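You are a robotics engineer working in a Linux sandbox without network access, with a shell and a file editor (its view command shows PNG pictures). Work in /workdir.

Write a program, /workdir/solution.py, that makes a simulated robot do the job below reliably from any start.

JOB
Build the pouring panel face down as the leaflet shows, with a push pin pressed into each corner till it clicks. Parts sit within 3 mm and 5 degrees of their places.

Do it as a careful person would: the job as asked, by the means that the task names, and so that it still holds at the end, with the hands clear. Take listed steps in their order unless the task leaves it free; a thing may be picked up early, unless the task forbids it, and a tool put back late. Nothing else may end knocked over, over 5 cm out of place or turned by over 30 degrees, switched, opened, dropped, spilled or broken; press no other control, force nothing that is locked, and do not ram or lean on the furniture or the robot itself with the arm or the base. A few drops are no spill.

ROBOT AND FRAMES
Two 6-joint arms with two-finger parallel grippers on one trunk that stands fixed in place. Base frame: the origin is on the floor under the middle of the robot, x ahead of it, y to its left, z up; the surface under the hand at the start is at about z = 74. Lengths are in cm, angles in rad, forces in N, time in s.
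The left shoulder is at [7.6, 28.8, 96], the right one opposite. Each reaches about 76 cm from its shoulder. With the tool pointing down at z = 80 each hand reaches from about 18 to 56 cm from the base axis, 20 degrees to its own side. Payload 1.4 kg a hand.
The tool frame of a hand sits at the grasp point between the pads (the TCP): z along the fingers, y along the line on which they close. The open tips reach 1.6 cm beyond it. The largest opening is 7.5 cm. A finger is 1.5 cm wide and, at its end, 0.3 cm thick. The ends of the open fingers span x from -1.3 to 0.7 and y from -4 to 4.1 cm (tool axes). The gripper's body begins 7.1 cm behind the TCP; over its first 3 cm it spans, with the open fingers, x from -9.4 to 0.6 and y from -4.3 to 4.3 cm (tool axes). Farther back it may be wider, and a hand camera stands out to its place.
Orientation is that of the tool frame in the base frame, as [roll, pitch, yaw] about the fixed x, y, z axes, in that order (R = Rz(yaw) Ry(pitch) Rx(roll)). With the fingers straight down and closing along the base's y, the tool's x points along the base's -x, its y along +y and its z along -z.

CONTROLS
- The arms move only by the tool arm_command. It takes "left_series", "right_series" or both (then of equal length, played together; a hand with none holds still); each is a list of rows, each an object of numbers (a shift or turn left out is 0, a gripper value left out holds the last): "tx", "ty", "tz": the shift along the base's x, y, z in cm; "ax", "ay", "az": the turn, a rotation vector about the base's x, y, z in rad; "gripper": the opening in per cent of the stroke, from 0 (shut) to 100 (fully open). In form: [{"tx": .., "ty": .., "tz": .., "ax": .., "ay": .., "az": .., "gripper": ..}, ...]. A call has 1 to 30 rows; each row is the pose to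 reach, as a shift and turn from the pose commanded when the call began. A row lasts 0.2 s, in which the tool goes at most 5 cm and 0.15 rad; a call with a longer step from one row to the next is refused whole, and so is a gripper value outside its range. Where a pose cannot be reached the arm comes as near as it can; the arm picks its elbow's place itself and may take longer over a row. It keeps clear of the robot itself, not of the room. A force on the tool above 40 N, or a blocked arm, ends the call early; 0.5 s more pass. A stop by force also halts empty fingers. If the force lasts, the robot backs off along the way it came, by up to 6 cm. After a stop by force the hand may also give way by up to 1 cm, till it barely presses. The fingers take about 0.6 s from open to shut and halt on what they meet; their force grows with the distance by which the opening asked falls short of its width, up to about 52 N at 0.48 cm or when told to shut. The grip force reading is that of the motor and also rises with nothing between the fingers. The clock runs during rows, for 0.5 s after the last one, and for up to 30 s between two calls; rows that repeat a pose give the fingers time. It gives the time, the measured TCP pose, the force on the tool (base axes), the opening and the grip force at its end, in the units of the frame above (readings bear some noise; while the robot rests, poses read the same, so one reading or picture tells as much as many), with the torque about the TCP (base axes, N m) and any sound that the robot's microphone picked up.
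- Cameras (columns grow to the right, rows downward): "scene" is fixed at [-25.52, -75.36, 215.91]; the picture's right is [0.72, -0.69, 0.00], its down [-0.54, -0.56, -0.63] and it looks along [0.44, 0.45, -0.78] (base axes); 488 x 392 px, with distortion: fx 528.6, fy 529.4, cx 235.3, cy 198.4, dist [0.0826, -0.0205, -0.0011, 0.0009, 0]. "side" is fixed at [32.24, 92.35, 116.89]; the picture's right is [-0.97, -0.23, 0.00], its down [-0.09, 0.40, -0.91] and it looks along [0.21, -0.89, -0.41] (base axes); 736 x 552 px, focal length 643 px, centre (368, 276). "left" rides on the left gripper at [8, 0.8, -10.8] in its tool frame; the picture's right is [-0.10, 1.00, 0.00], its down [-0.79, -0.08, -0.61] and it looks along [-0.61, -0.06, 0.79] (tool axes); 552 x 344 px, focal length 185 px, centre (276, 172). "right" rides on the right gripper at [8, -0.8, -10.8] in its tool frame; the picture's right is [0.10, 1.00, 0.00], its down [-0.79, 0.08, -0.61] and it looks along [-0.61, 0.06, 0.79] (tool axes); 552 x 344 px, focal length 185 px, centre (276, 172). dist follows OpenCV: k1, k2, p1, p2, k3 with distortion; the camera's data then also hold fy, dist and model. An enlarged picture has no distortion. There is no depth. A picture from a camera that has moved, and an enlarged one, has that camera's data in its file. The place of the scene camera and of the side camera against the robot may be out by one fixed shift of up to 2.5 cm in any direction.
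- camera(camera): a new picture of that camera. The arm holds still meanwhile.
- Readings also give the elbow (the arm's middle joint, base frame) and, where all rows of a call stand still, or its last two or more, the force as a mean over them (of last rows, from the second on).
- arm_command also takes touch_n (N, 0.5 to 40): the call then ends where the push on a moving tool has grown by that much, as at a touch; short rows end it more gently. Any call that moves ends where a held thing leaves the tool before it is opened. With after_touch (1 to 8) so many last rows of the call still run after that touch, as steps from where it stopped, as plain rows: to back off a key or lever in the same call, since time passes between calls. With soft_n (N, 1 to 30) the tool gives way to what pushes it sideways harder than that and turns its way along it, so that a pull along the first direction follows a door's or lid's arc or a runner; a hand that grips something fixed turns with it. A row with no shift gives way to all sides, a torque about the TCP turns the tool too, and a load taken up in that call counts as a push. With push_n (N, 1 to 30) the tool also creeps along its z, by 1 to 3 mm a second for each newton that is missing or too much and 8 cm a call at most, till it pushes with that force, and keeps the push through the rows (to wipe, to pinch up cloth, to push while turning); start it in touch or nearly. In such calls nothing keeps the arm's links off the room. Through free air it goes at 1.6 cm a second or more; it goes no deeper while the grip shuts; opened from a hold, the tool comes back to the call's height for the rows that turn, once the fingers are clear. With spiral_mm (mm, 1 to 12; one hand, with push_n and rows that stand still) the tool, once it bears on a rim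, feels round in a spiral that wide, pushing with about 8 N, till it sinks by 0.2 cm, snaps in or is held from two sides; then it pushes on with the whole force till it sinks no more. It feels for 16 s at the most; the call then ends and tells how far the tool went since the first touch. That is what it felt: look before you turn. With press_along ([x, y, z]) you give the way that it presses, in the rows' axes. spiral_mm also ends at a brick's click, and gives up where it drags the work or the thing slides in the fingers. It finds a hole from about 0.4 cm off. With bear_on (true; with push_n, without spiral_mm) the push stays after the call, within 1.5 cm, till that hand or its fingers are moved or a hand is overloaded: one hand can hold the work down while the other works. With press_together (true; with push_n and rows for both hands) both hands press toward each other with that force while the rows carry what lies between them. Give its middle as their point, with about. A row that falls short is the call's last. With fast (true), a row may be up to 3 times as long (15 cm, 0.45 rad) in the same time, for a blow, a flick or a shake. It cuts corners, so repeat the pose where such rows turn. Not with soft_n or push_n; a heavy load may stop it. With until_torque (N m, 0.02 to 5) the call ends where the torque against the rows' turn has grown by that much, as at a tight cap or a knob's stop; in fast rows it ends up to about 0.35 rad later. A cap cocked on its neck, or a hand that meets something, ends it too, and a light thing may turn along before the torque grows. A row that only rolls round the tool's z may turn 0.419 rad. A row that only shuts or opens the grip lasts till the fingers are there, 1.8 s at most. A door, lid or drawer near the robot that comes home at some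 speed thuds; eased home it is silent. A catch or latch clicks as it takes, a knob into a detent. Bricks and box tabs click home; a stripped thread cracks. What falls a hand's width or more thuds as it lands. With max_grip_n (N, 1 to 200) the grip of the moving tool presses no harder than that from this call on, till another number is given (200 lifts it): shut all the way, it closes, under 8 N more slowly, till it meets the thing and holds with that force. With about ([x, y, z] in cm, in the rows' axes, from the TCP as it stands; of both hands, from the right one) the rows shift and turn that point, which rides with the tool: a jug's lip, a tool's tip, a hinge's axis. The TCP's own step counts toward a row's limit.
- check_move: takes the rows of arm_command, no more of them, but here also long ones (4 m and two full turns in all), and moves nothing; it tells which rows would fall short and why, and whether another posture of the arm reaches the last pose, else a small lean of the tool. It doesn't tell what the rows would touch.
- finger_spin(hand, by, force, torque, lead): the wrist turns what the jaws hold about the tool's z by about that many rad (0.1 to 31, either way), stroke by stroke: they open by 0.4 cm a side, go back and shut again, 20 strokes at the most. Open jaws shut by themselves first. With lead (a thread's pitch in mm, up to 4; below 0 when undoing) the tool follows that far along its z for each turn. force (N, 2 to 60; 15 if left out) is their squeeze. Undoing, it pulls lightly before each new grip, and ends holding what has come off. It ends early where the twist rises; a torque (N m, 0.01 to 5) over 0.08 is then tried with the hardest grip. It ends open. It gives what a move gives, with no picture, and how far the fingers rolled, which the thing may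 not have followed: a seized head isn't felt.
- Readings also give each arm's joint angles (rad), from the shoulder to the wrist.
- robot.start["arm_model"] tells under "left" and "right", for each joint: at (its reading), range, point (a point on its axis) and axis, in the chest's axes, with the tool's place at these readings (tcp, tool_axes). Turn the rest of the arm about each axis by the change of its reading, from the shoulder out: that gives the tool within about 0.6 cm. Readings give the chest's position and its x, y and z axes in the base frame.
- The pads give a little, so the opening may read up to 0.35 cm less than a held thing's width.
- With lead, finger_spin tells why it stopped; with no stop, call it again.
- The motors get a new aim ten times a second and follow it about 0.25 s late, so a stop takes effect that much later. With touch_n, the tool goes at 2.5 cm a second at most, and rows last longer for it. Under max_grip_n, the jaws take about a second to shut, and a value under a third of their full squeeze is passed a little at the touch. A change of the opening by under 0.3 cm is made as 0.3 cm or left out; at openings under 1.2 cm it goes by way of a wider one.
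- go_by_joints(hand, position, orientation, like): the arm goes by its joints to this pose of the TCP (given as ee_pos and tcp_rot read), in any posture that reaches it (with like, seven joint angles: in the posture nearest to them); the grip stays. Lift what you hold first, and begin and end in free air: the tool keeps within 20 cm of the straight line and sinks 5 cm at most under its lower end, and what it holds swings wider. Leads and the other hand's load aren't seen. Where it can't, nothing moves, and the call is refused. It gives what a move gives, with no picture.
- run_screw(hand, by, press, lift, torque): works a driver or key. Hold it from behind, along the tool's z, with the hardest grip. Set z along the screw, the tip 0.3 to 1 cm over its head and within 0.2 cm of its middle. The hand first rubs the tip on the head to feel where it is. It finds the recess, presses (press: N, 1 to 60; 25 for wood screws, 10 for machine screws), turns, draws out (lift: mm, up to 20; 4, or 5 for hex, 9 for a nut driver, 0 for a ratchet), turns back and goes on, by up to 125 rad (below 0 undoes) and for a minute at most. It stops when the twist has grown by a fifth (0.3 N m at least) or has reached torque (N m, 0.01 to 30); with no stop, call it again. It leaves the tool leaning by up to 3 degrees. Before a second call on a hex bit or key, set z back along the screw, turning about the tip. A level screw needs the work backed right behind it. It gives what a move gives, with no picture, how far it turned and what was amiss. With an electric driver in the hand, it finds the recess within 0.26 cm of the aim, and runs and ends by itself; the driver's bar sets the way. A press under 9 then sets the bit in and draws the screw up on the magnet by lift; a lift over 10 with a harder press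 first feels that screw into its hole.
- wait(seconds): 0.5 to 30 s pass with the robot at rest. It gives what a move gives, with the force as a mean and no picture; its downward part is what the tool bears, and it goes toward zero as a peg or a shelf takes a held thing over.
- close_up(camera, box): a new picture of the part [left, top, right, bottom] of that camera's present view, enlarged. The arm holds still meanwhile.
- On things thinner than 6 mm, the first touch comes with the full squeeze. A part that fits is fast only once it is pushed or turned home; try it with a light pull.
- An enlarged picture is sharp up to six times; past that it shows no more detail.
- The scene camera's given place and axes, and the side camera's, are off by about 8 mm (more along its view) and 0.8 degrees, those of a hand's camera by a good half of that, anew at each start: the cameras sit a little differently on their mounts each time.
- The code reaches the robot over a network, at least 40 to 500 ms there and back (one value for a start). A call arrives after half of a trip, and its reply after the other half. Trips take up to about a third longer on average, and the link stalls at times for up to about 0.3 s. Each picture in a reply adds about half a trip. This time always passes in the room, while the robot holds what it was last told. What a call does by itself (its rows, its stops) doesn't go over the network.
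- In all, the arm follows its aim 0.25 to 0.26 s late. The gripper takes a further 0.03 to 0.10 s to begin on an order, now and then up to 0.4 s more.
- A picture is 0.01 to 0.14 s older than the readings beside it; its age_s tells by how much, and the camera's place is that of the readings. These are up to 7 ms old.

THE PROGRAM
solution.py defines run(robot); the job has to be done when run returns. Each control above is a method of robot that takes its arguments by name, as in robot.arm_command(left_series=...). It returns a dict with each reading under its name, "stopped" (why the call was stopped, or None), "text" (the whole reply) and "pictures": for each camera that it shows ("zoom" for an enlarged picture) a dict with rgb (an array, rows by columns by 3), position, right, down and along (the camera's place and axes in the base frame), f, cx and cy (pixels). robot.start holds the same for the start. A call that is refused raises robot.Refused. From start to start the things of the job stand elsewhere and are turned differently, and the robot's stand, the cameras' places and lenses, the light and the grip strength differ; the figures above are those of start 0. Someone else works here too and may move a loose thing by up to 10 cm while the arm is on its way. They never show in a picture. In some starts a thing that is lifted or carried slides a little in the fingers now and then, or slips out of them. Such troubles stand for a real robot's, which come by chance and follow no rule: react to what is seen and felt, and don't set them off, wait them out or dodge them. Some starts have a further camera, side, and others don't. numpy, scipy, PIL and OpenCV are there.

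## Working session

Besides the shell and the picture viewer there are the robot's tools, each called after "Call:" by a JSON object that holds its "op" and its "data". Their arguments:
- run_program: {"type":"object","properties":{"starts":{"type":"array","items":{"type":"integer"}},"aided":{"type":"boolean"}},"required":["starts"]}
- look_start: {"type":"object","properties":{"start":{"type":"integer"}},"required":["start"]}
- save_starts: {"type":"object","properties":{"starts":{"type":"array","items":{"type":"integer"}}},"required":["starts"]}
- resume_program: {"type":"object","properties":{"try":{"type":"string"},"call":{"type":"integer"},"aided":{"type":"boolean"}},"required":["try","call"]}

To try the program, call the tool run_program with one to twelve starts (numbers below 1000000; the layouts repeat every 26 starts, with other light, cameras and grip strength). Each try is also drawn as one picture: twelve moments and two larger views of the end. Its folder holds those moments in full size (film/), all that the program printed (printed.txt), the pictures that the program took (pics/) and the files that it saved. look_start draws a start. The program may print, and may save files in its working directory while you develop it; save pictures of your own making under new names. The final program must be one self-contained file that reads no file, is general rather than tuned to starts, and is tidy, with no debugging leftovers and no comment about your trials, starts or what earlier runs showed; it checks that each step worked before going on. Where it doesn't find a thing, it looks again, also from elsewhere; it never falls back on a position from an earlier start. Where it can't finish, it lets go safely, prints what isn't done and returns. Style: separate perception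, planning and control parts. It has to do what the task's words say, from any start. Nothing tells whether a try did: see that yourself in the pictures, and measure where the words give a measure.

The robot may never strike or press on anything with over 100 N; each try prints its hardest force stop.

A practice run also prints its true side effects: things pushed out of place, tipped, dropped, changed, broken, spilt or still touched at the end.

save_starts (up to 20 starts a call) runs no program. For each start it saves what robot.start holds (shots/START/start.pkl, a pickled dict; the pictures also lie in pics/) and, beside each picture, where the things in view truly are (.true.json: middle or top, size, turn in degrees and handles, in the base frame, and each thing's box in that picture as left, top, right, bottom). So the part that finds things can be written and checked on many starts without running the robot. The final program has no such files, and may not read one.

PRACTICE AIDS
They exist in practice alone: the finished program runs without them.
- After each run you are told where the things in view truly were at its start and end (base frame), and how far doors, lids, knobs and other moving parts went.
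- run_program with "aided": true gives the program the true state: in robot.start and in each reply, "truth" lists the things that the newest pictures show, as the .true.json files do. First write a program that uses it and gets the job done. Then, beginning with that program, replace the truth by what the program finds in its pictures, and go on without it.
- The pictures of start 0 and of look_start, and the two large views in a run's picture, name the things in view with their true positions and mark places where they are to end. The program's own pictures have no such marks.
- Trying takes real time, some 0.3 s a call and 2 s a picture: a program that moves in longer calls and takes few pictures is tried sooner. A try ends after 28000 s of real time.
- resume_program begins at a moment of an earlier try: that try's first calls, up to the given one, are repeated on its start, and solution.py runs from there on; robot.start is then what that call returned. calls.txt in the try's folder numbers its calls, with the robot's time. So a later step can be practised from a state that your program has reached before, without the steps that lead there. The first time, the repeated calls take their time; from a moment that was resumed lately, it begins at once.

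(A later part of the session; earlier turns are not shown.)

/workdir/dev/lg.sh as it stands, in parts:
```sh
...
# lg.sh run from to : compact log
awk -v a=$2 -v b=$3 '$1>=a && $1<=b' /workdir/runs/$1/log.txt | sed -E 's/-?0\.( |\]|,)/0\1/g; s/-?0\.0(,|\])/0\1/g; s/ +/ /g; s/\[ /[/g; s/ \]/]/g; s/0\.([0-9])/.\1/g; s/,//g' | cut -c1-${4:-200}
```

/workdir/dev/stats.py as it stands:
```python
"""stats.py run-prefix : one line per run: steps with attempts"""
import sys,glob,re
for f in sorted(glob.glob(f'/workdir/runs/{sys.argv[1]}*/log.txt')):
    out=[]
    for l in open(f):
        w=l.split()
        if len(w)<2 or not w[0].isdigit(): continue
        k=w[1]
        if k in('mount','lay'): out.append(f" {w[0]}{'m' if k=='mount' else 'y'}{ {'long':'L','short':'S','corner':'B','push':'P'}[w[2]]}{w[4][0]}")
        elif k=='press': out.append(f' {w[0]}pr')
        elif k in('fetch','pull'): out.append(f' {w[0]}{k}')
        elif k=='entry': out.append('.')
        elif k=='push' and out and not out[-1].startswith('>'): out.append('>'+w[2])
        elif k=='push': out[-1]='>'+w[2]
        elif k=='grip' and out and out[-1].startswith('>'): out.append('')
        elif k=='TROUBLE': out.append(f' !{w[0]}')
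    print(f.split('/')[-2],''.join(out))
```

Call:
{"op": "run_program", "data": {"starts": [0,1,4,12,13,14,17,19,20,22]}}

```text
start 0: the program ran to its end; ended at 1306 s after 1014 calls; force stops 0; side effects: none; picture: runs/040_start0/film.png
truly, at the start (base frame, cm): long bar middle [48.2, 25.6, 75.0], turned -2.0 degrees; short bar middle [46.8, -15.7, 75.0], turned -10.0 degrees; long bar middle [31.2, 22.4, 75.0], turned -84.0 degrees; short bar middle [42.4, -22.8, 75.0], turned 173.0 degrees; corner block middle [40.2, 48.9, 74.9], turned -85.0 degrees; corner block middle [48.1, 35.8, 74.9], turned 115.0 degrees; corner block middle [40.4, -34.1, 74.9], turned 173.0 degrees; corner block middle [63.6, -6.9, 74.9], turned -136.0 degrees; blue push pin middle [80.3, -24.5, 75.2], turned 36.0 degrees; blue push pin middle [49.7, -37.0, 75.2], turned -102.0 degrees; blue push pin middle [62.1, -37.1, 75.2], turned -127.0 degrees; blue push pin middle [50.1, -29.1, 75.2], turned -92.0 degrees; birch panel middle [47.0, 7.0, 75.9], turned -90.0 degrees
truly, at the end (base frame, cm): long bar middle [55.9, 7.0, 75.9], turned -90.0 degrees; short bar middle [47.0, 18.5, 75.9], turned 0.0 degrees; long bar middle [38.0, 7.0, 75.9], turned -90.0 degrees; short bar middle [46.9, -4.5, 75.9], turned 180.0 degrees; corner block middle [54.4, 16.9, 76.4], turned 0.0 degrees; corner block middle [39.6, 16.9, 76.4], turned 90.0 degrees; corner block middle [54.3, -3.0, 76.4], turned -90.0 degrees; corner block middle [39.6, -2.9, 76.4], turned 180.0 degrees; blue push pin middle [38.0, 18.5, 78.4], turned 162.0 degrees; blue push pin middle [55.9, -4.5, 78.4], turned -172.0 degrees; blue push pin middle [37.9, -4.5, 78.4], turned -70.0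 degrees; blue push pin middle [55.9, 18.5, 78.4], turned -118.0 degrees
LEFT [0, 0, 0, 0] real 858 troubles []

start 1: the program ran to its end; ended at 1467 s after 892 calls; force stops 0; side effects: none; picture: runs/040_start1/film.png
truly, at the start (base frame, cm): long bar middle [48.4, 22.4, 75.0], turned -1.0 degrees; short bar middle [46.9, -17.4, 75.0], turned 0.0 degrees; long bar middle [51.5, 27.5, 75.0], turned 4.0 degrees; short bar middle [45.7, -40.9, 75.0], turned 173.0 degrees; corner block middle [33.3, 48.3, 74.9], turned 162.0 degrees; corner block middle [42.6, 38.5, 74.9], turned 29.0 degrees; corner block middle [36.9, -29.3, 74.9], turned -94.0 degrees; corner block middle [46.3, -23.4, 74.9], turned 91.0 degrees; blue push pin middle [64.7, -9.6, 75.2], turned 160.0 degrees; blue push pin middle [31.9, -20.0, 75.2], turned 172.0 degrees; blue push pin middle [55.0, -26.6, 75.2], turned -48.0 degrees; blue push pin middle [65.9, -35.1, 75.2], turned 6.0 degrees; birch panel middle [47.0, 2.0, 75.9], turned -90.0 degrees
truly, at the end (base frame, cm): long bar middle [38.1, 2.0, 75.9], turned -91.0 degrees; short bar middle [47.0, -9.5, 75.9], turned 0.0 degrees; long bar middle [56.0, 1.8, 75.9], turned -91.0 degrees; short bar middle [47.2, 13.5, 75.9], turned 180.0 degrees; corner block middle [54.5, 11.8, 76.4], turned -2.0 degrees; corner block middle [39.8, 11.9, 76.4], turned 90.0 degrees; corner block middle [54.4, -8.0, 76.4], turned -91.0 degrees; corner block middle [39.6, -7.9, 76.4], turned 180.0 degrees; blue push pin middle [38.0, -9.5, 78.4], turned 25.0 degrees; blue push pin middle [55.9, -9.6, 78.4], turned 175.0 degrees; blue push pin middle [56.1, 13.4, 78.4], turned -171.0 degrees; blue push pin middle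 [38.2, 13.6, 78.4], turned -107.0 degrees
LEFT [0, 0, 0, 0] real 874 troubles ['362:a corner block is not where it w']

start 4: the program ran to its end; ended at 1884 s after 1172 calls; force stops 0; side effects: none; picture: runs/040_start4/film.png
truly, at the start (base frame, cm): long bar middle [39.5, 32.9, 75.0], turned -1.0 degrees; short bar middle [40.1, -9.3, 75.0], turned -4.0 degrees; long bar middle [47.7, 40.0, 75.0], turned -168.0 degrees; short bar middle [41.1, -15.1, 75.0], turned 1.0 degrees; corner block middle [56.4, 50.3, 74.9], turned 140.0 degrees; corner block middle [29.3, 56.9, 74.9], turned -168.0 degrees; corner block middle [41.8, -28.8, 74.9], turned 16.0 degrees; corner block middle [52.6, -33.5, 74.9], turned 76.0 degrees; blue push pin middle [37.8, -6.6, 75.2], turned -104.0 degrees; blue push pin middle [53.5, -23.0, 75.4], turned 163.0 degrees; blue push pin middle [56.7, -2.4, 75.2], turned 166.0 degrees; blue push pin middle [69.8, -22.9, 75.2], turned -9.0 degrees; birch panel middle [42.0, 12.0, 75.9], turned -90.0 degrees
truly, at the end (base frame, cm): long bar middle [33.3, 12.2, 75.9], turned -91.0 degrees; short bar middle [42.5, 23.5, 75.9], turned -1.0 degrees; long bar middle [51.2, 11.8, 75.9], turned 89.0 degrees; short bar middle [42.1, 0.5, 75.9], turned -1.0 degrees; corner block middle [35.1, 22.0, 76.4], turned 89.0 degrees; corner block middle [49.7, 21.8, 76.4], turned -2.0 degrees; corner block middle [34.7, 2.3, 76.4], turned 179.0 degrees; corner block middle [49.4, 2.0, 76.4], turned -91.0 degrees; blue push pin middle [51.0, 0.3, 78.4], turned -145.0 degrees; blue push pin middle [33.5, 23.6, 78.4], turned 121.0 degrees; blue push pin middle [51.4, 23.3, 78.5], turned 169.0 degrees; blue push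 pin middle [33.1, 0.7, 78.4], turned -175.0 degrees
LEFT [0, 0, 0, 0] real 1196 troubles ['86:the left arm was stopped: stoppe', '612:the corner block does not go on ']

start 12: the program ran to its end; ended at 1391 s after 934 calls; force stops 0; side effects: none; picture: runs/040_start12/film.png
truly, at the start (base frame, cm): long bar middle [59.2, 52.2, 75.0], turned 3.0 degrees; short bar middle [42.0, -2.3, 75.0], turned 19.0 degrees; long bar middle [45.6, 43.5, 75.0], turned -4.0 degrees; short bar middle [56.1, -33.9, 75.0], turned -150.0 degrees; corner block middle [47.1, 36.3, 74.9], turned 170.0 degrees; corner block middle [45.6, 66.3, 74.9], turned -144.0 degrees; corner block middle [50.8, -11.6, 74.9], turned 170.0 degrees; corner block middle [49.0, -21.7, 74.9], turned 134.0 degrees; blue push pin middle [68.0, 2.3, 75.2], turned -166.0 degrees; blue push pin middle [65.6, -8.0, 75.2], turned 1.0 degrees; blue push pin middle [31.9, -18.0, 75.2], turned -165.0 degrees; blue push pin middle [77.6, -16.7, 75.2], turned -40.0 degrees; birch panel middle [47.0, 17.0, 75.9], turned -90.0 degrees
truly, at the end (base frame, cm): long bar middle [37.5, 16.9, 75.9], turned 91.0 degrees; short bar middle [46.2, 28.6, 75.9], turned 1.0 degrees; long bar middle [55.5, 17.2, 75.9], turned -89.0 degrees; short bar middle [46.8, 5.5, 75.9], turned -179.0 degrees; corner block middle [53.7, 27.1, 76.4], turned 1.0 degrees; corner block middle [38.9, 26.8, 76.4], turned 91.0 degrees; corner block middle [39.4, 7.0, 76.4], turned -179.0 degrees; corner block middle [54.1, 7.3, 76.4], turned -89.0 degrees; blue push pin middle [55.2, 28.8, 78.4], turned 106.0 degrees; blue push pin middle [65.6, -8.0, 75.2], turned 1.0 degrees; blue push pin middle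 [55.7, 5.8, 78.4], turned -164.0 degrees; blue push pin middle [37.8, 5.4, 78.4], turned -150.0 degrees; birch panel middle [46.5, 17.1, 75.9], turned -89.0 degrees
LEFT [0, 0, 0, 1] real 855 troubles ['934:there is no way for a push pin', '934:there is no way for a push pin', '934:there is no way for a push pin', '934:there is no way for a push pin', '934:there is no way for a push pin', '934:there is no way for a push pin']

start 13: the program ran to its end; ended at 1738 s after 1231 calls; force stops 0; side effects: none; picture: runs/040_start13/film.png
truly, at the start (base frame, cm): long bar middle [49.0, 36.5, 75.0], turned 177.0 degrees; short bar middle [46.5, -3.3, 75.0], turned 5.0 degrees; long bar middle [64.7, 55.9, 75.0], turned -78.0 degrees; short bar middle [40.3, -10.3, 75.0], turned 0.0 degrees; corner block middle [54.1, 48.2, 74.9], turned -32.0 degrees; corner block middle [42.2, 49.6, 74.9], turned -84.0 degrees; corner block middle [36.5, -23.8, 74.9], turned -98.0 degrees; corner block middle [66.8, 12.3, 74.9], turned -99.0 degrees; blue push pin middle [46.0, -27.9, 75.2], turned -75.0 degrees; blue push pin middle [64.6, 23.8, 75.2], turned -107.0 degrees; blue push pin middle [74.3, -7.0, 75.2], turned 44.0 degrees; blue push pin middle [61.9, -28.2, 75.2], turned -58.0 degrees; birch panel middle [47.0, 17.0, 75.9], turned -90.0 degrees
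truly, at the end (base frame, cm): long bar middle [55.9, 17.1, 75.9], turned 91.0 degrees; short bar middle [46.8, 28.4, 75.9], turned 1.0 degrees; long bar middle [38.0, 16.8, 75.9], turned -89.0 degrees; short bar middle [47.1, 5.4, 75.9], turned 1.0 degrees; corner block middle [54.5, 7.1, 76.4], turned -89.0 degrees; corner block middle [54.2, 26.9, 76.4], turned 0.0 degrees; corner block middle [39.8, 6.9, 76.4], turned -179.0 degrees; corner block middle [39.6, 26.7, 76.4], turned 91.0 degrees; blue push pin middle [38.2, 5.3, 78.4], turned 170.0 degrees; blue push pin middle [55.8, 28.5, 78.4], turned -173.0 degrees; blue push pin middle [37.8, 28.3, 78.4], turned -153.0 degrees; blue push pin middle [56.1, 5.5, 78.4], turned -159.0 degrees
LEFT [0, 0, 0, 0] real 1083 troubles ['482:the left arm was stopped: stoppe']

start 14: the program ran to its end; ended at 201 s after 98 calls; force stops 0; side effects: pp long1 is still touched; picture: runs/040_start14/film.png
truly, at the start (base frame, cm): long bar middle [50.1, 27.7, 75.0], turned -1.0 degrees; short bar middle [44.7, -13.5, 75.0], turned -2.0 degrees; long bar middle [50.7, 34.5, 75.0], turned 7.0 degrees; short bar middle [42.6, -18.8, 75.0], turned -5.0 degrees; corner block middle [33.8, 44.5, 74.9], turned -125.0 degrees; corner block middle [48.2, 48.3, 74.9], turned -136.0 degrees; corner block middle [41.3, -29.2, 74.9], turned -93.0 degrees; corner block middle [77.2, -13.9, 74.9], turned 55.0 degrees; blue push pin middle [73.2, -26.2, 75.2], turned -5.0 degrees; blue push pin middle [54.3, -41.6, 75.2], turned -110.0 degrees; blue push pin middle [52.1, -25.9, 75.2], turned -36.0 degrees; blue push pin middle [65.2, -10.5, 75.2], turned -131.0 degrees; birch panel middle [47.0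, 7.0, 75.9], turned -90.0 degrees
truly, at the end (base frame, cm): long bar middle [50.1, 27.7, 75.0], turned -1.0 degrees; short bar middle [44.7, -13.5, 75.0], turned -2.0 degrees; long bar middle [50.0, 34.4, 79.5], turned 7.0 degrees; short bar middle [42.6, -18.8, 75.0], turned -5.0 degrees; corner block middle [33.8, 44.5, 74.9], turned -125.0 degrees; corner block middle [48.2, 48.3, 74.9], turned -136.0 degrees; corner block middle [41.3, -29.2, 74.9], turned -93.0 degrees; corner block middle [77.2, -13.9, 74.9], turned 55.0 degrees; blue push pin middle [73.2, -26.2, 75.2], turned -5.0 degrees; blue push pin middle [54.3, -41.6, 75.2], turned -110.0 degrees; blue push pin middle [52.1, -25.9, 75.2], turned -36.0 degrees; blue push pin middle [65.2, -10.5, 75.2], turned -131.0 degrees; birch panel middle [47.0, 7.0, 75.9], turned -90.0 degrees; panel leaflet middle [81.5, 18.1, 87.3], turned -86.0 degrees
LEFT [2, 2, 4, 4] real 180 troubles ['98:the left hand has no clear way', '98:the left hand has no clear way', '98:the left hand has no clear way', '98:the left hand has no clear way', '98:the left hand has no clear way', '98:the left hand has no clear way']

start 17: the program ran to its end; ended at 1716 s after 953 calls; force stops 0; side effects: none; picture: runs/040_start17/film.png
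truly, at the start (base frame, cm): long bar middle [46.5, 21.6, 75.0], turned 168.0 degrees; short bar middle [44.5, -17.4, 75.0], turned -3.0 degrees; long bar middle [59.1, 29.5, 75.0], turned 6.0 degrees; short bar middle [50.9, -28.3, 75.0], turned -14.0 degrees; corner block middle [42.9, 47.8, 74.9], turned -74.0 degrees; corner block middle [55.5, 37.2, 74.9], turned -11.0 degrees; corner block middle [75.4, -42.9, 74.9], turned 78.0 degrees; corner block middle [54.8, -41.7, 74.9], turned -15.0 degrees; blue push pin middle [67.3, -5.2, 75.2], turned -16.0 degrees; blue push pin middle [36.3, -23.1, 75.2], turned 118.0 degrees; blue push pin middle [42.9, -38.1, 75.2], turned -144.0 degrees; blue push pin middle [78.7, -30.1, 75.2], turned 154.0 degrees; birch panel middle [52.0, 2.0, 75.9], turned -90.0 degrees
truly, at the end (base frame, cm): long bar middle [56.7, 1.9, 75.9], turned 90.0 degrees; short bar middle [46.9, 2.5, 75.9], turned 72.0 degrees; long bar middle [38.8, 1.9, 75.9], turned -90.0 degrees; short bar middle [47.9, -17.6, 75.2], turned -8.0 degrees; corner block middle [42.9, 47.8, 74.9], turned -74.0 degrees; corner block middle [55.5, 37.2, 74.9], turned -11.0 degrees; corner block middle [65.9, -45.4, 74.9], turned 103.0 degrees; corner block middle [54.8, -41.7, 74.9], turned -15.0 degrees; blue push pin middle [67.3, -5.2, 75.2], turned -16.0 degrees; blue push pin middle [36.3, -23.1, 75.2], turned 118.0 degrees; blue push pin middle [42.9, -38.1, 75.2], turned -144.0 degrees; blue push pin middle [71.1, -34.8, 75.2], turned -152.0 degrees
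LEFT [0, 2, 4, 4] real 1049 troubles ['384:the right arm was stopped: stopp', '495:the right arm was stopped: stopp', '606:there is no way for a short bar', '717:there is no way for a short bar', '837:there is no way for a short bar', '953:there is no way for a short bar']

start 19: the program ran to its end; ended at 1440 s after 1151 calls; force stops 0; side effects: pp pin1 is still touched; picture: runs/040_start19/film.png
truly, at the start (base frame, cm): long bar middle [59.3, 36.0, 75.0], turned 10.0 degrees; short bar middle [50.3, -5.2, 75.0], turned -7.0 degrees; long bar middle [56.0, 45.0, 75.0], turned -4.0 degrees; short bar middle [37.0, -21.6, 75.0], turned 93.0 degrees; corner block middle [65.8, 55.4, 74.9], turned 35.0 degrees; corner block middle [43.5, 65.1, 74.9], turned 112.0 degrees; corner block middle [44.2, -14.4, 74.9], turned 171.0 degrees; corner block middle [73.0, 2.7, 74.9], turned 168.0 degrees; blue push pin middle [75.6, -10.5, 75.2], turned -73.0 degrees; blue push pin middle [47.2, -22.4, 75.2], turned -80.0 degrees; blue push pin middle [51.6, -30.3, 75.2], turned -70.0 degrees; blue push pin middle [56.9, -16.3, 75.2], turned -21.0 degrees; birch panel middle [52.0, 17.0, 75.9], turned -90.0 degrees
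truly, at the end (base frame, cm): long bar middle [57.3, 16.9, 75.9], turned -89.0 degrees; short bar middle [48.4, 5.4, 75.9], turned 0.0 degrees; long bar middle [39.4, 16.8, 75.9], turned -90.0 degrees; short bar middle [48.3, 28.4, 75.9], turned -180.0 degrees; corner block middle [40.9, 26.8, 76.4], turned 90.0 degrees; corner block middle [55.7, 26.8, 76.4], turned 0.0 degrees; corner block middle [55.7, 7.0, 76.4], turned -90.0 degrees; corner block middle [41.1, 6.9, 76.4], turned -180.0 degrees; blue push pin middle [68.8, -28.4, 75.2], turned -10.0 degrees; blue push pin middle [56.9, 5.2, 84.6], turned 97.0 degrees; blue push pin middle [51.6, -30.3, 75.2], turned -70.0 degrees; blue push pin middle [56.9, -16.3, 75.2], turned -21.0 degrees; birch panel middle [48.4, 16.9, 75.9], turned -90.0 degrees; panel leaflet middle [89.4, 26.9, 87.3], turned -93.0 degrees
LEFT [0, 0, 0, 4] real 946 troubles ['800:a corner block is not where it w', '1105:the push pin is not to be seen i', '1134:the push pin is not to be seen i', '1141:the push pin is not to be seen i', '1147:the push pin is not to be seen i', '1151:the push pin is not to be seen i']

start 20: the program ran to its end; ended at 1454 s after 1109 calls; force stops 0; side effects: none; picture: runs/040_start20/film.png
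truly, at the start (base frame, cm): long bar middle [47.6, 28.4, 75.0], turned -9.0 degrees; short bar middle [47.3, -13.9, 75.0], turned 1.0 degrees; long bar middle [58.4, 36.6, 75.0], turned 175.0 degrees; short bar middle [50.6, -19.4, 75.0], turned 5.0 degrees; corner block middle [53.9, 51.7, 74.9], turned 38.0 degrees; corner block middle [44.5, 47.5, 74.9], turned 25.0 degrees; corner block middle [39.0, -26.5, 74.9], turned 88.0 degrees; corner block middle [76.8, -25.3, 74.9], turned 89.0 degrees; blue push pin middle [55.9, -28.1, 75.2], turned -103.0 degrees; blue push pin middle [66.6, 13.4, 75.2], turned 1.0 degrees; blue push pin middle [59.0, -41.7, 75.2], turned -51.0 degrees; blue push pin middle [42.0, -37.5, 75.2], turned -137.0 degrees
truly, at the end (base frame, cm): long bar middle [39.3, 7.0, 75.9], turned -90.0 degrees; short bar middle [48.3, -4.6, 75.9], turned 0.0 degrees; long bar middle [57.3, 6.9, 75.9], turned 90.0 degrees; short bar middle [48.3, 18.5, 75.9], turned 0.0 degrees; corner block middle [55.7, -3.0, 76.4], turned -91.0 degrees; corner block middle [55.7, 16.9, 76.4], turned 0.0 degrees; corner block middle [40.9, -3.0, 76.4], turned -179.0 degrees; corner block middle [41.0, 16.8, 76.4], turned 89.0 degrees; blue push pin middle [57.3, -4.6, 78.4], turned -94.0 degrees; blue push pin middle [68.9, -6.4, 75.2], turned 4.0 degrees; blue push pin middle [39.4, 18.5, 78.4], turned 116.0 degrees; blue push pin middle [57.3, 18.4, 78.4], turned -138.0 degrees; birch panel middle [48.4, 6.9, 75.9], turned -90.0 degrees; panel leaflet middle [80.0, 3.9, 87.3], turned -91.0 degrees
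LEFT [0, 0, 0, 1] real 969 troubles ['335:a short bar is not where it was', '855:the fingers have not got the pus', '1102:a push pin is not where it was', '1109:there is no way for a push pin', '1109:there is no way for a push pin', '1109:there is no way for a push pin']

start 22: the program ran to its end; ended at 1652 s after 1112 calls; force stops 0; side effects: none; picture: runs/040_start22/film.png
truly, at the start (base frame, cm): long bar middle [63.5, 29.9, 75.0], turned 177.0 degrees; short bar middle [46.3, -12.4, 75.0], turned 169.0 degrees; long bar middle [43.1, 43.8, 75.0], turned -84.0 degrees; short bar middle [48.2, -20.9, 75.0], turned -1.0 degrees; corner block middle [51.8, 54.6, 74.9], turned -104.0 degrees; corner block middle [56.3, 45.6, 74.9], turned -172.0 degrees; corner block middle [74.7, -24.9, 74.9], turned -143.0 degrees; corner block middle [46.3, -29.4, 74.9], turned -89.0 degrees; blue push pin middle [52.8, -39.0, 75.2], turned -56.0 degrees; blue push pin middle [36.4, -27.2, 75.2], turned 146.0 degrees; blue push pin middle [67.5, -9.8, 75.2], turned -125.0 degrees; blue push pin middle [41.3, -39.4, 75.2], turned 173.0 degrees; birch panel middle [52.0, 7.0, 75.9], turned -90.0 degrees
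truly, at the end (base frame, cm): long bar middle [39.1, 7.1, 75.9], turned 90.0 degrees; short bar middle [48.1, 18.6, 75.9], turned 180.0 degrees; long bar middle [57.0, 7.0, 75.9], turned 90.0 degrees; short bar middle [48.0, -4.4, 75.9], turned 0.0 degrees; corner block middle [40.7, -2.8, 76.4], turned -179.0 degrees; corner block middle [55.4, 17.0, 76.4], turned 0.0 degrees; corner block middle [40.7, 16.9, 76.4], turned 89.0 degrees; corner block middle [55.4, -2.9, 76.4], turned -91.0 degrees; blue push pin middle [39.1, 18.5, 78.4], turned -169.0 degrees; blue push pin middle [57.0, 18.5, 78.4], turned -155.0 degrees; blue push pin middle [39.0, -4.5, 78.4], turned -83.0 degrees; blue push pin middle [57.0, -4.5, 78.4], turned 176.0 degrees
LEFT [0, 0, 0, 0] real 1037 troubles ['705:the corner block does not go on ']
```

```bash
cd /workdir; python3 dev/stats.py 040; for s in 0 12 13 14 17 19 20 22; do echo "== $s"; grep -E 'rake|fetch|touch|drawn' runs/040_start$s/log.txt | sed -E 's/array//g; s/ +/ /g' | cut -c1-150; done
```

```text
040_start0  103fetch 158mLr. 211mLl. 270mSr. 317mSl. 367mBl. 408mBr. 453mBl.. 532mBr. 579yPr 605mPr. 636pr>8>17 689yPr 715mPr. 745pr>8>17 809yPr 839mPr. 864pr>8>17 922yPr 950mPr. 982pr>8>17
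040_start1  105mLl. 148mLl.. 231mSr. 273mSr. 333mBr. !362 382mBl. 431mBr. 478mBl. 527mPr. 546pr>8>17 603mPr. 626pr>8>26>22 686yPr 717mPr. 740pr>8>17 792yPr 821mPr. 856pr>8>22
040_start12  95fetch 151yLl 180mLl. 236mLr. 298mSl. 340mSr. 397mBl. 440mBr. 491mBl. 539yBr 571mBl. 607pull 646mPr. 679pr>8>17 714pull 753mPl. 773pr>8>22 844yPr 872mPr. 896pr>8>17 !934 !934 !934 !934 !934 !934
040_start13  107fetch 157fetch 220fetch 263fetch 301yLl 327mLl. 389mLl. 433mSr. !482 506mSl... 599mBl. 645mBl. 692mBr. 750yBl 776mBl. 824mPr.. 879pr>8>26>22 949mPr. 979pr>8>17 1040yPl 1067mPl. 1090pr>8>22 1141yPr 1170mPr. 1191pr>8>22
040_start14  98fetch !98 98fetch !98 98fetch !98 98fetch !98 98fetch !98 98fetch !98
040_start17  103mLl. 145pull 195mLl. 239fetch 296fetch 353fetch 381ySr !384 494mSr !495 !606 !717 !837 !953
040_start19  95fetch 151fetch 179fetch 209fetch 238fetch 284mLl. 315pull 363fetch 403fetch 434fetch 483yLl 516mLl. 562fetch 610ySl 637mSl. 684mSr. 745mBl.. !800 826mBl.. 908mBl... 993mBl. 1051mPl... !1105 1106mPl. !1134 1135mPl !1141 1142mPl !1147 1148mPl !1151
040_start20  114mLl. 152pull 197mLl. 240fetch 278ySr 305mSl. !335 357mSr. 412mBl. 454mBl.. 547mBr. 597yBr 625mBl..... 777mPr. 798pr>8>17 !855 874yPr 900mPr.. 955pr>8>22>17 1015yPr 1043mPr. 1068pr>8>22 !1102 !1109 !1109 !1109
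040_start22  119fetch 158yLl 190mLl. 222pull 269mLl. 330mSr. 375mSl. 418mBr. 463mBl. 507mBl. 552yBr 582mBl..... !705 706mBl.. 777mPr. 813pr>8>26>26>17 886mPr. 911pr>8>17 965yPr 991mPr. 1012pr>8>17 1061mPr. 1078pr>8>22
040_start4  !86 112mLl.. 185mLl. 229mSr.. 314fetch 344mSl. 394mBl. 442mBr. 483mBr..... !612 613mBr... 712mBl. 760mPl. 785pr>8>22 849mPr. 875pr>8>26>26>17 966yPr 994mPr.. 1032pr>8>17 1084yPr 1112mPl. 1136pr>8>17
== 0
 82 pick rake right for [([ 80., -26., 75.])]
 103 fetch push pin [ 79.6 -25.5 75.2] by [-11. 4.9 0. ] bar x [-0.4 -0.91 0.1 ] z [-0.77 0.4 0.5 ]
 115 touch miss [[0.0, -0.1, -0.0], [0.0, -0.1, -0.0]]
 153 drawn miss [[0.0, 0.1, 0.0], [-0.0, 0.2, -0.0]]
== 12
 79 pick rake left for [([ 78., -18., 75.])]
 95 fetch push pin [ 77.8 -18. 75.2] by [-8. -8.9 0. ] bar x [ 0.73 -0.65 -0.21] z [-0.5 -0.71 0.49]
 107 touch miss [[0.1, 0.1, 0.0], [0.0, 0.0, -0.0]]
 145 drawn miss [[-0.0, 0.1, -0.1], [0.0, 0.1, -0.1]]
== 13
 91 pick rake left for [([73., -7., 75.]), ([63., 56., 75.])]
 107 fetch long bar [63.5 56.3 75. ] by [-2.8 -8.6 0. ] bar x [ 0.95 -0.31 -0.1 ] z [-0.07 -0.5 0.86]
 120 touch miss [[-0.2, 0.0, -0.1], [-0.2, -0.1, -0.3]]
 149 drawn miss [[-0.0, -0.0, 0.1], [-0.0, -0.1, 0.1]]
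 157 fetch push pin [73.2 -6.6 75.2] by [ -3.7 -11.4 0. ] bar x [ 0.93 -0.3 -0.21] z [0.37 0.79 0.49]
 173 touch miss [[0.1, -0.0, 0.2], [0.2, -0.0, 0.4]]
 214 drawn miss [[0.1, 0.0, 0.0], [0.1, 0.0, 0.0]]
 220 fetch long bar [62.5 52. 75. ] by [-1.9 -5.7 0. ] bar x [ 0.95 -0.31 -0.1 ] z [ 0.04 -0.2 0.98]
 236 touch miss [[-0.1, -0.1, 0.1], [-0.1, -0.1, 0.1]]
 256 drawn miss [[0.1, -0.1, -0.0], [0.1, -0.0, 0.0]]
 263 fetch long bar [62. 50.1 75. ] by [-0.6 -6. 0. ] bar x [ 0.99 -0.1 -0.1 ] z [ 0.1 -0.01 0.99]
 275 touch miss [[-0.1, -0.0, -0.0], [-0.1, 0.0, 0.0]]
 295 drawn miss [[-0.0, 0.1, -0.0], [-0.0, 0.1, -0.1]]
== 14
 78 pick rake left for [([ 78., -15., 75.])]
 98 fetch corner block [ 78.3 -14.5 75. ] by [-1.9 -5.7 0. ] bar x [ 0.93 -0.3 -0.21] z [0.36 0.69 0.63]
 98 fetch corner block [ 78.3 -14.5 75. ] by [-1.9 -5.7 0. ] bar x [ 0.93 -0.3 -0.21] z [0.36 0.69 0.63]
 98 fetch corner block [ 78.3 -14.5 75. ] by [-1.9 -5.7 0. ] bar x [ 0.93 -0.3 -0.21] z [0.36 0.69 0.63]
 98 fetch corner block [ 78.3 -14.5 75. ] by [-1.9 -5.7 0. ] bar x [ 0.93 -0.3 -0.21] z [0.36 0.69 0.63]
 98 fetch corner block [ 78.3 -14.5 75. ] by [-1.9 -5.7 0. ] bar x [ 0.93 -0.3 -0.21] z [0.36 0.69 0.63]
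 98 fetch corner block [ 78.3 -14.5 75. ] by [-1.9 -5.7 0. ] bar x [ 0.93 -0.3 -0.21] z [0.36 0.69 0.63]
== 17
 223 pick rake right for [([ 80., -31., 75.]), ([ 77., -44., 75.])]
 239 fetch corner block [ 76.5 -43.5 75. ] by [-11.7 -2.5 0. ] bar x [ 0.2 -0.93 -0.31] z [-0.81 -0.33 0.48]
 251 touch miss [[-0.1, -0.1, -0.3], [-0.2, -0.1, -0.4]]
 289 drawn miss [[-0.0, -0.0, 0.1], [0.0, 0.0, -0.0]]
 296 fetch push pin [ 80.1 -30.9 75.1] by [-8. -8.9 0. ] bar x [ 0.73 -0.65 -0.21] z [-0.5 -0.71 0.49]
 309 touch miss [[-0.1, 0.1, -0.1], [-0.1, 0.1, -0.3]]
 347 drawn miss [[0.1, 0.0, 0.1], [0.1, 0.1, 0.2]]
 353 fetch push pin [ 72.5 -36.1 75.2] by [-0.9 2.9 0. ] bar x [ 0.9 0.29 -0.31] z [-0.12 0.87 0.48]
 365 touch miss [[-0.1, -0.0, -0.2], [-0.1, 0.0, -0.3]]
 376 drawn miss [[0.0, -0.0, 0.1], [0.1, -0.0, 0.1]]
== 19
 77 pick rake left for [([75., 3., 75.]), ([ 78., -10., 75.])]
 95 fetch corner block [75.2 2.8 75. ] by [-8. 8.9 0. ] bar x [ 0.73 0.65 -0.21] z [-0.5 0.71 0.49]
 107 touch miss [[0.1, 0.1, -0.1], [-0.0, 0.1, -0.1]]
 145 drawn miss [[0.1, 0.0, 0.1], [0.1, 0.0, 0.1]]
 151 fetch push pin [ 77.7 -10.4 75.1] by [-2.7 -1.2 0. ] bar x [ 0.4 -0.91 -0.1 ] z [-0.77 -0.4 0.5 ]
 163 touch miss [[0.1, 0.0, 0.1], [0.1, 0.0, 0.0]]
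 174 drawn miss [[0.1, 0.1, 0.1], [0.1, 0.1, 0.1]]
 179 fetch push pin [ 77. -10.8 75.2] by [-2.7 -1.2 0. ] bar x [ 0.4 -0.91 -0.1 ] z [-0.77 -0.4 0.5 ]
 193 touch miss [[0.1, 0.0, 0.3], [0.1, 0.0, 0.4]]
 204 drawn miss [[-0.1, 0.0, -0.0], [-0.0, 0.0, 0.1]]
 209 fetch push pin [ 75.7 -10.9 75.2] by [-2.7 -1.2 0. ] bar x [ 0.4 -0.91 -0.1 ] z [-0.77 -0.4 0.5 ]
 222 touch miss [[0.1, 0.0, -0.0], [0.1, 0.0, 0.0]]
 233 drawn miss [[0.1, -0.0, 0.0], [0.2, -0.0, 0.1]]
 238 fetch push pin [ 75.1 -11.3 75.1] by [-0.9 -9. 0. ] bar x [ 0.97 -0.1 -0.21] z [0.19 0.85 0.49]
 250 touch miss [[-0.1, 0.0, -0.0], [-0.1, 0.1, -0.1]]
 279 drawn miss [[-0.0, -0.1, 0.1], [-0.0, -0.0, 0.1]]
 347 pick rake left for [([ 75., -19., 75.])]
 363 fetch push pin [ 74.7 -18.9 75.2] by [-0.6 -6. 0. ] bar x [ 0.97 -0.1 -0.21] z [0.23 0.62 0.75]
 376 touch miss [[-0.2, 0.0, -0.2], [-0.2, -0.0, -0.4]]
 396 drawn miss [[0.1, 0.0, 0.1], [0.1, 0.1, 0.1]]
 403 fetch push pin [ 72.8 -23.3 75.2] by [ 0.3 -3. 0. ] bar x [ 0.95 0.1 -0.31] z [0.12 0.78 0.61]
 416 touch miss [[-0.1, 0.0, -0.1], [-0.1, 0.1, -0.1]]
 427 drawn miss [[0.1, -0.0, 0.1], [0.0, 0.0, 0.0]]
 434 fetch push pin [ 72.9 -23.8 75.1] by [-0.9 -9. 0. ] bar x [ 0.95 -0.1 -0.31] z [0.24 0.85 0.48]
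 447 touch miss [[-0.0, -0.1, 0.2], [-0.0, -0.2, 0.2]]
 476 drawn miss [[0.1, 0.0, -0.0], [0.1, 0.0, 0.0]]
 546 pick rake left for [([71., 11., 75.])]
 562 fetch corner block [71.2 11.2 75.1] by [-4.5 7.8 0. ] bar x [ 0.82 0.48 -0.31] z [-0.02 0.57 0.82]
 574 touch miss [[0.0, -0.0, -0.1], [-0.0, 0.1, -0.1]]
 603 drawn miss [[0.1, -0.0, 0.0], [0.2, -0.2, 0.1]]
== 20
 223 pick rake right for [([ 78., -26., 75.])]
 240 fetch corner block [ 78.2 -25.6 75.1] by [-4. 4.5 0. ] bar x [ 0.73 0.65 -0.21] z [-0.2 0.49 0.85]
 252 touch miss [[-0.1, 0.0, -0.2], [-0.1, 0.1, -0.2]]
 272 drawn miss [[-0.1, -0.0, 0.0], [-0.1, -0.0, 0.1]]
== 22
 101 pick rake left for [([ 74., -25., 75.])]
 119 fetch corner block [ 74.3 -25.1 75. ] by [-1.9 -5.7 0. ] bar x [ 0.93 -0.3 -0.21] z [0.37 0.79 0.49]
 131 touch miss [[0.0, -0.0, 0.0], [0.0, -0.0, 0.0]]
 151 drawn miss [[0.0, -0.0, -0.1], [0.1, 0.0, -0.0]]
```

```bash
cd /workdir; wc -l src/*.py; cat src/j_job.py
```

```text
   135 src/a_base.py
   353 src/b_shapes.py
   290 src/c_fit.py
   207 src/d_find.py
   162 src/e_kinematics.py
   446 src/f_plan.py
   196 src/g_control.py
   168 src/h_survey.py
   290 src/i_skills.py
   130 src/j_job.py
  2377 total


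# ====================================================================== job

class Job:
    """Works through the leaflet; each step is chosen by how things then stand."""

    STEPS = 40     # for each kind of part
    STROKES = 12
    DRAWS = 5

    def __init__(self, robot):
        self.scene = Scene()
        self.robot = Robot(robot, self.scene)
        self.survey = Survey(self.robot)
        self.planner = Planner(self.scene, self.robot.hands)
        self.worker = Worker(self.robot)
        self.strokes = self.draws = 0

    def holder(self):
        return next((hand for hand in self.robot.hands if hand.load), None)

    def standing_pins(self):
        return [pin for pin in self.scene.parts(PIN) if pin.base is self.scene.panel and pin.local[2, 3] > DOWEL_HEIGHT + 0.1]

    def left_to_do(self, shape):
        return len(free_seats(self.scene, shape)) + len(self.standing_pins()) * (shape is PIN)

    def find_missing(self, shape):
        scene = self.scene
        if scene.panel_lost:
            self.survey.find_panel_again(self.robot.out[-1])
        scene.panel.pose = flat_pose(*scene.panel.pose[:2, 3], PANEL_Z, yaw_of(scene.panel.pose))
        for kind, count in PARTS.items():
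            if len(scene.parts(kind)) < count and (kind in scene.last_seen or (kind is shape and not scene.loose(kind))):
                self.survey.search({kind: count}, scene.last_seen.pop(kind, None))

    def place_panel(self):
        """Draws the panel to where it can be worked on, if it lies elsewhere; tells whether it did."""
        goal = None if self.holder() or self.draws == self.DRAWS else self.planner.panel_goal()
        move = None if goal is None else self.planner.panel_move(goal)
        if move:
            DEBUG('log', f'pull {move.hand.name} from {self.scene.panel.pose[:2, 3]} to {goal[:2, 3]}')
            self.draws += 1
            with self.planner.attempt(move.hand, move.take):
                self.worker.draw_panel(move)
        return bool(move)

    def press_pin(self):
        """Presses a pin home, if one stands ready; tells whether it did."""
        pins = [] if self.holder() else self.standing_pins()
        if pins:
            DEBUG('log', 'press')
            hand, tool = self.planner.press_pose(pins[0], self.robot.out[-1])
            with self.planner.attempt(hand, tool):
                self.worker.press(pins[0], hand, tool)
        return bool(pins)

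    def fetch(self, shape):
        """While there is a bar to rake with, takes a step to bring in a part that is out of reach; tells whether it did."""
        holder, planner = self.holder(), self.planner
        parts = planner.stranded() if shape in BARS and self.strokes < self.STROKES else []
        stroke = planner.stroke([holder.load] if holder else self.scene.loose(shape), parts) if parts else None
        if stroke and holder:
            DEBUG('log', f'fetch {stroke.part.shape.name} {stroke.part.middle.round(1)} by {stroke.shift.round(1)} bar x {stroke.start[:3, 0].round(2)} z {stroke.start[:3, 2].round(2)}')
            self.strokes += 1
            self.worker.rake(stroke)
        elif stroke:
            DEBUG('log', f'pick rake {stroke.move.hand.name} for {[p.middle.round() for p in parts]}')
            with planner.attempt(stroke.move.hand, stroke.move.take):
                self.worker.pick(stroke.move)
        return bool(stroke)

    def bring(self, shape):
        """Takes the next step on a part's way to its seat; a panel that has to be drawn gets its handiest bar first."""
        scene, planner, worker, holder = self.scene, self.planner, self.worker, self.holder()
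        seats = free_seats(scene, shape)
        if len(scene.assembly()) == 1 and planner.panel_goal() is not None:
            seats = [min(seats, key=lambda seat: abs((scene.panel.pose @ seat)[0, 0, 3] - HANDY_X))]
        move = planner.next_move([holder.load] if holder else scene.loose(shape), seats)
        if move is None and holder:
            move = planner.put_aside(holder.load)
        if move is None:
            raise Trouble(f'there is no way for a {shape.name}')
        DEBUG('log', f'{"pick" if not holder else "lay" if move.seat is None else "mount"} {shape.name} {move.hand.name} cost {move.cost:.1f} from {move.part.middle.round()} to {move.put[:3, 3].round()} relay {move.seat is None} q {move.hand.arm.motors_for(move.put @ move.grasp.pose).round(2)}')
        with planner.attempt(move.hand, move.put @ move.grasp.pose if holder else move.take):
            if not holder:
                worker.pick(move)
            elif move.seat is None:
                worker.lay_down(move)
            else:
                worker.mount(move)

    def step(self, shape):
        self.find_missing(shape)
        if not (self.press_pin() or self.place_panel() or self.fetch(shape)):
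            self.bring(shape)

    def recover(self):
        """Notes a part that has left the fingers, and takes the hands clear."""
        for hand in self.robot.out:
            part = hand.load
            if part and hand.gap < hand.grasp.width - 1:
                hand.release(FULL_GAP)
                self.scene.forget(part)
            if self.scene.clearance(carry(hand.pose, outline(hand)), hand.load) < 1.0:
                hand.withdraw()
            if hand.stopped:
                hand.resync()

    def build(self):
        for shape in PARTS:
            for _ in range(self.STEPS):
                if not self.left_to_do(shape):
                    break
                DEBUG('step', self)
                try:
                    self.step(shape)
                except Trouble as trouble:
                    DEBUG('log', f'TROUBLE {trouble}')
                    self.recover()
            else:
                return


def run(robot):
    job = Job(robot)
    job.survey.begin()
    job.build()
    job.robot.park()
```

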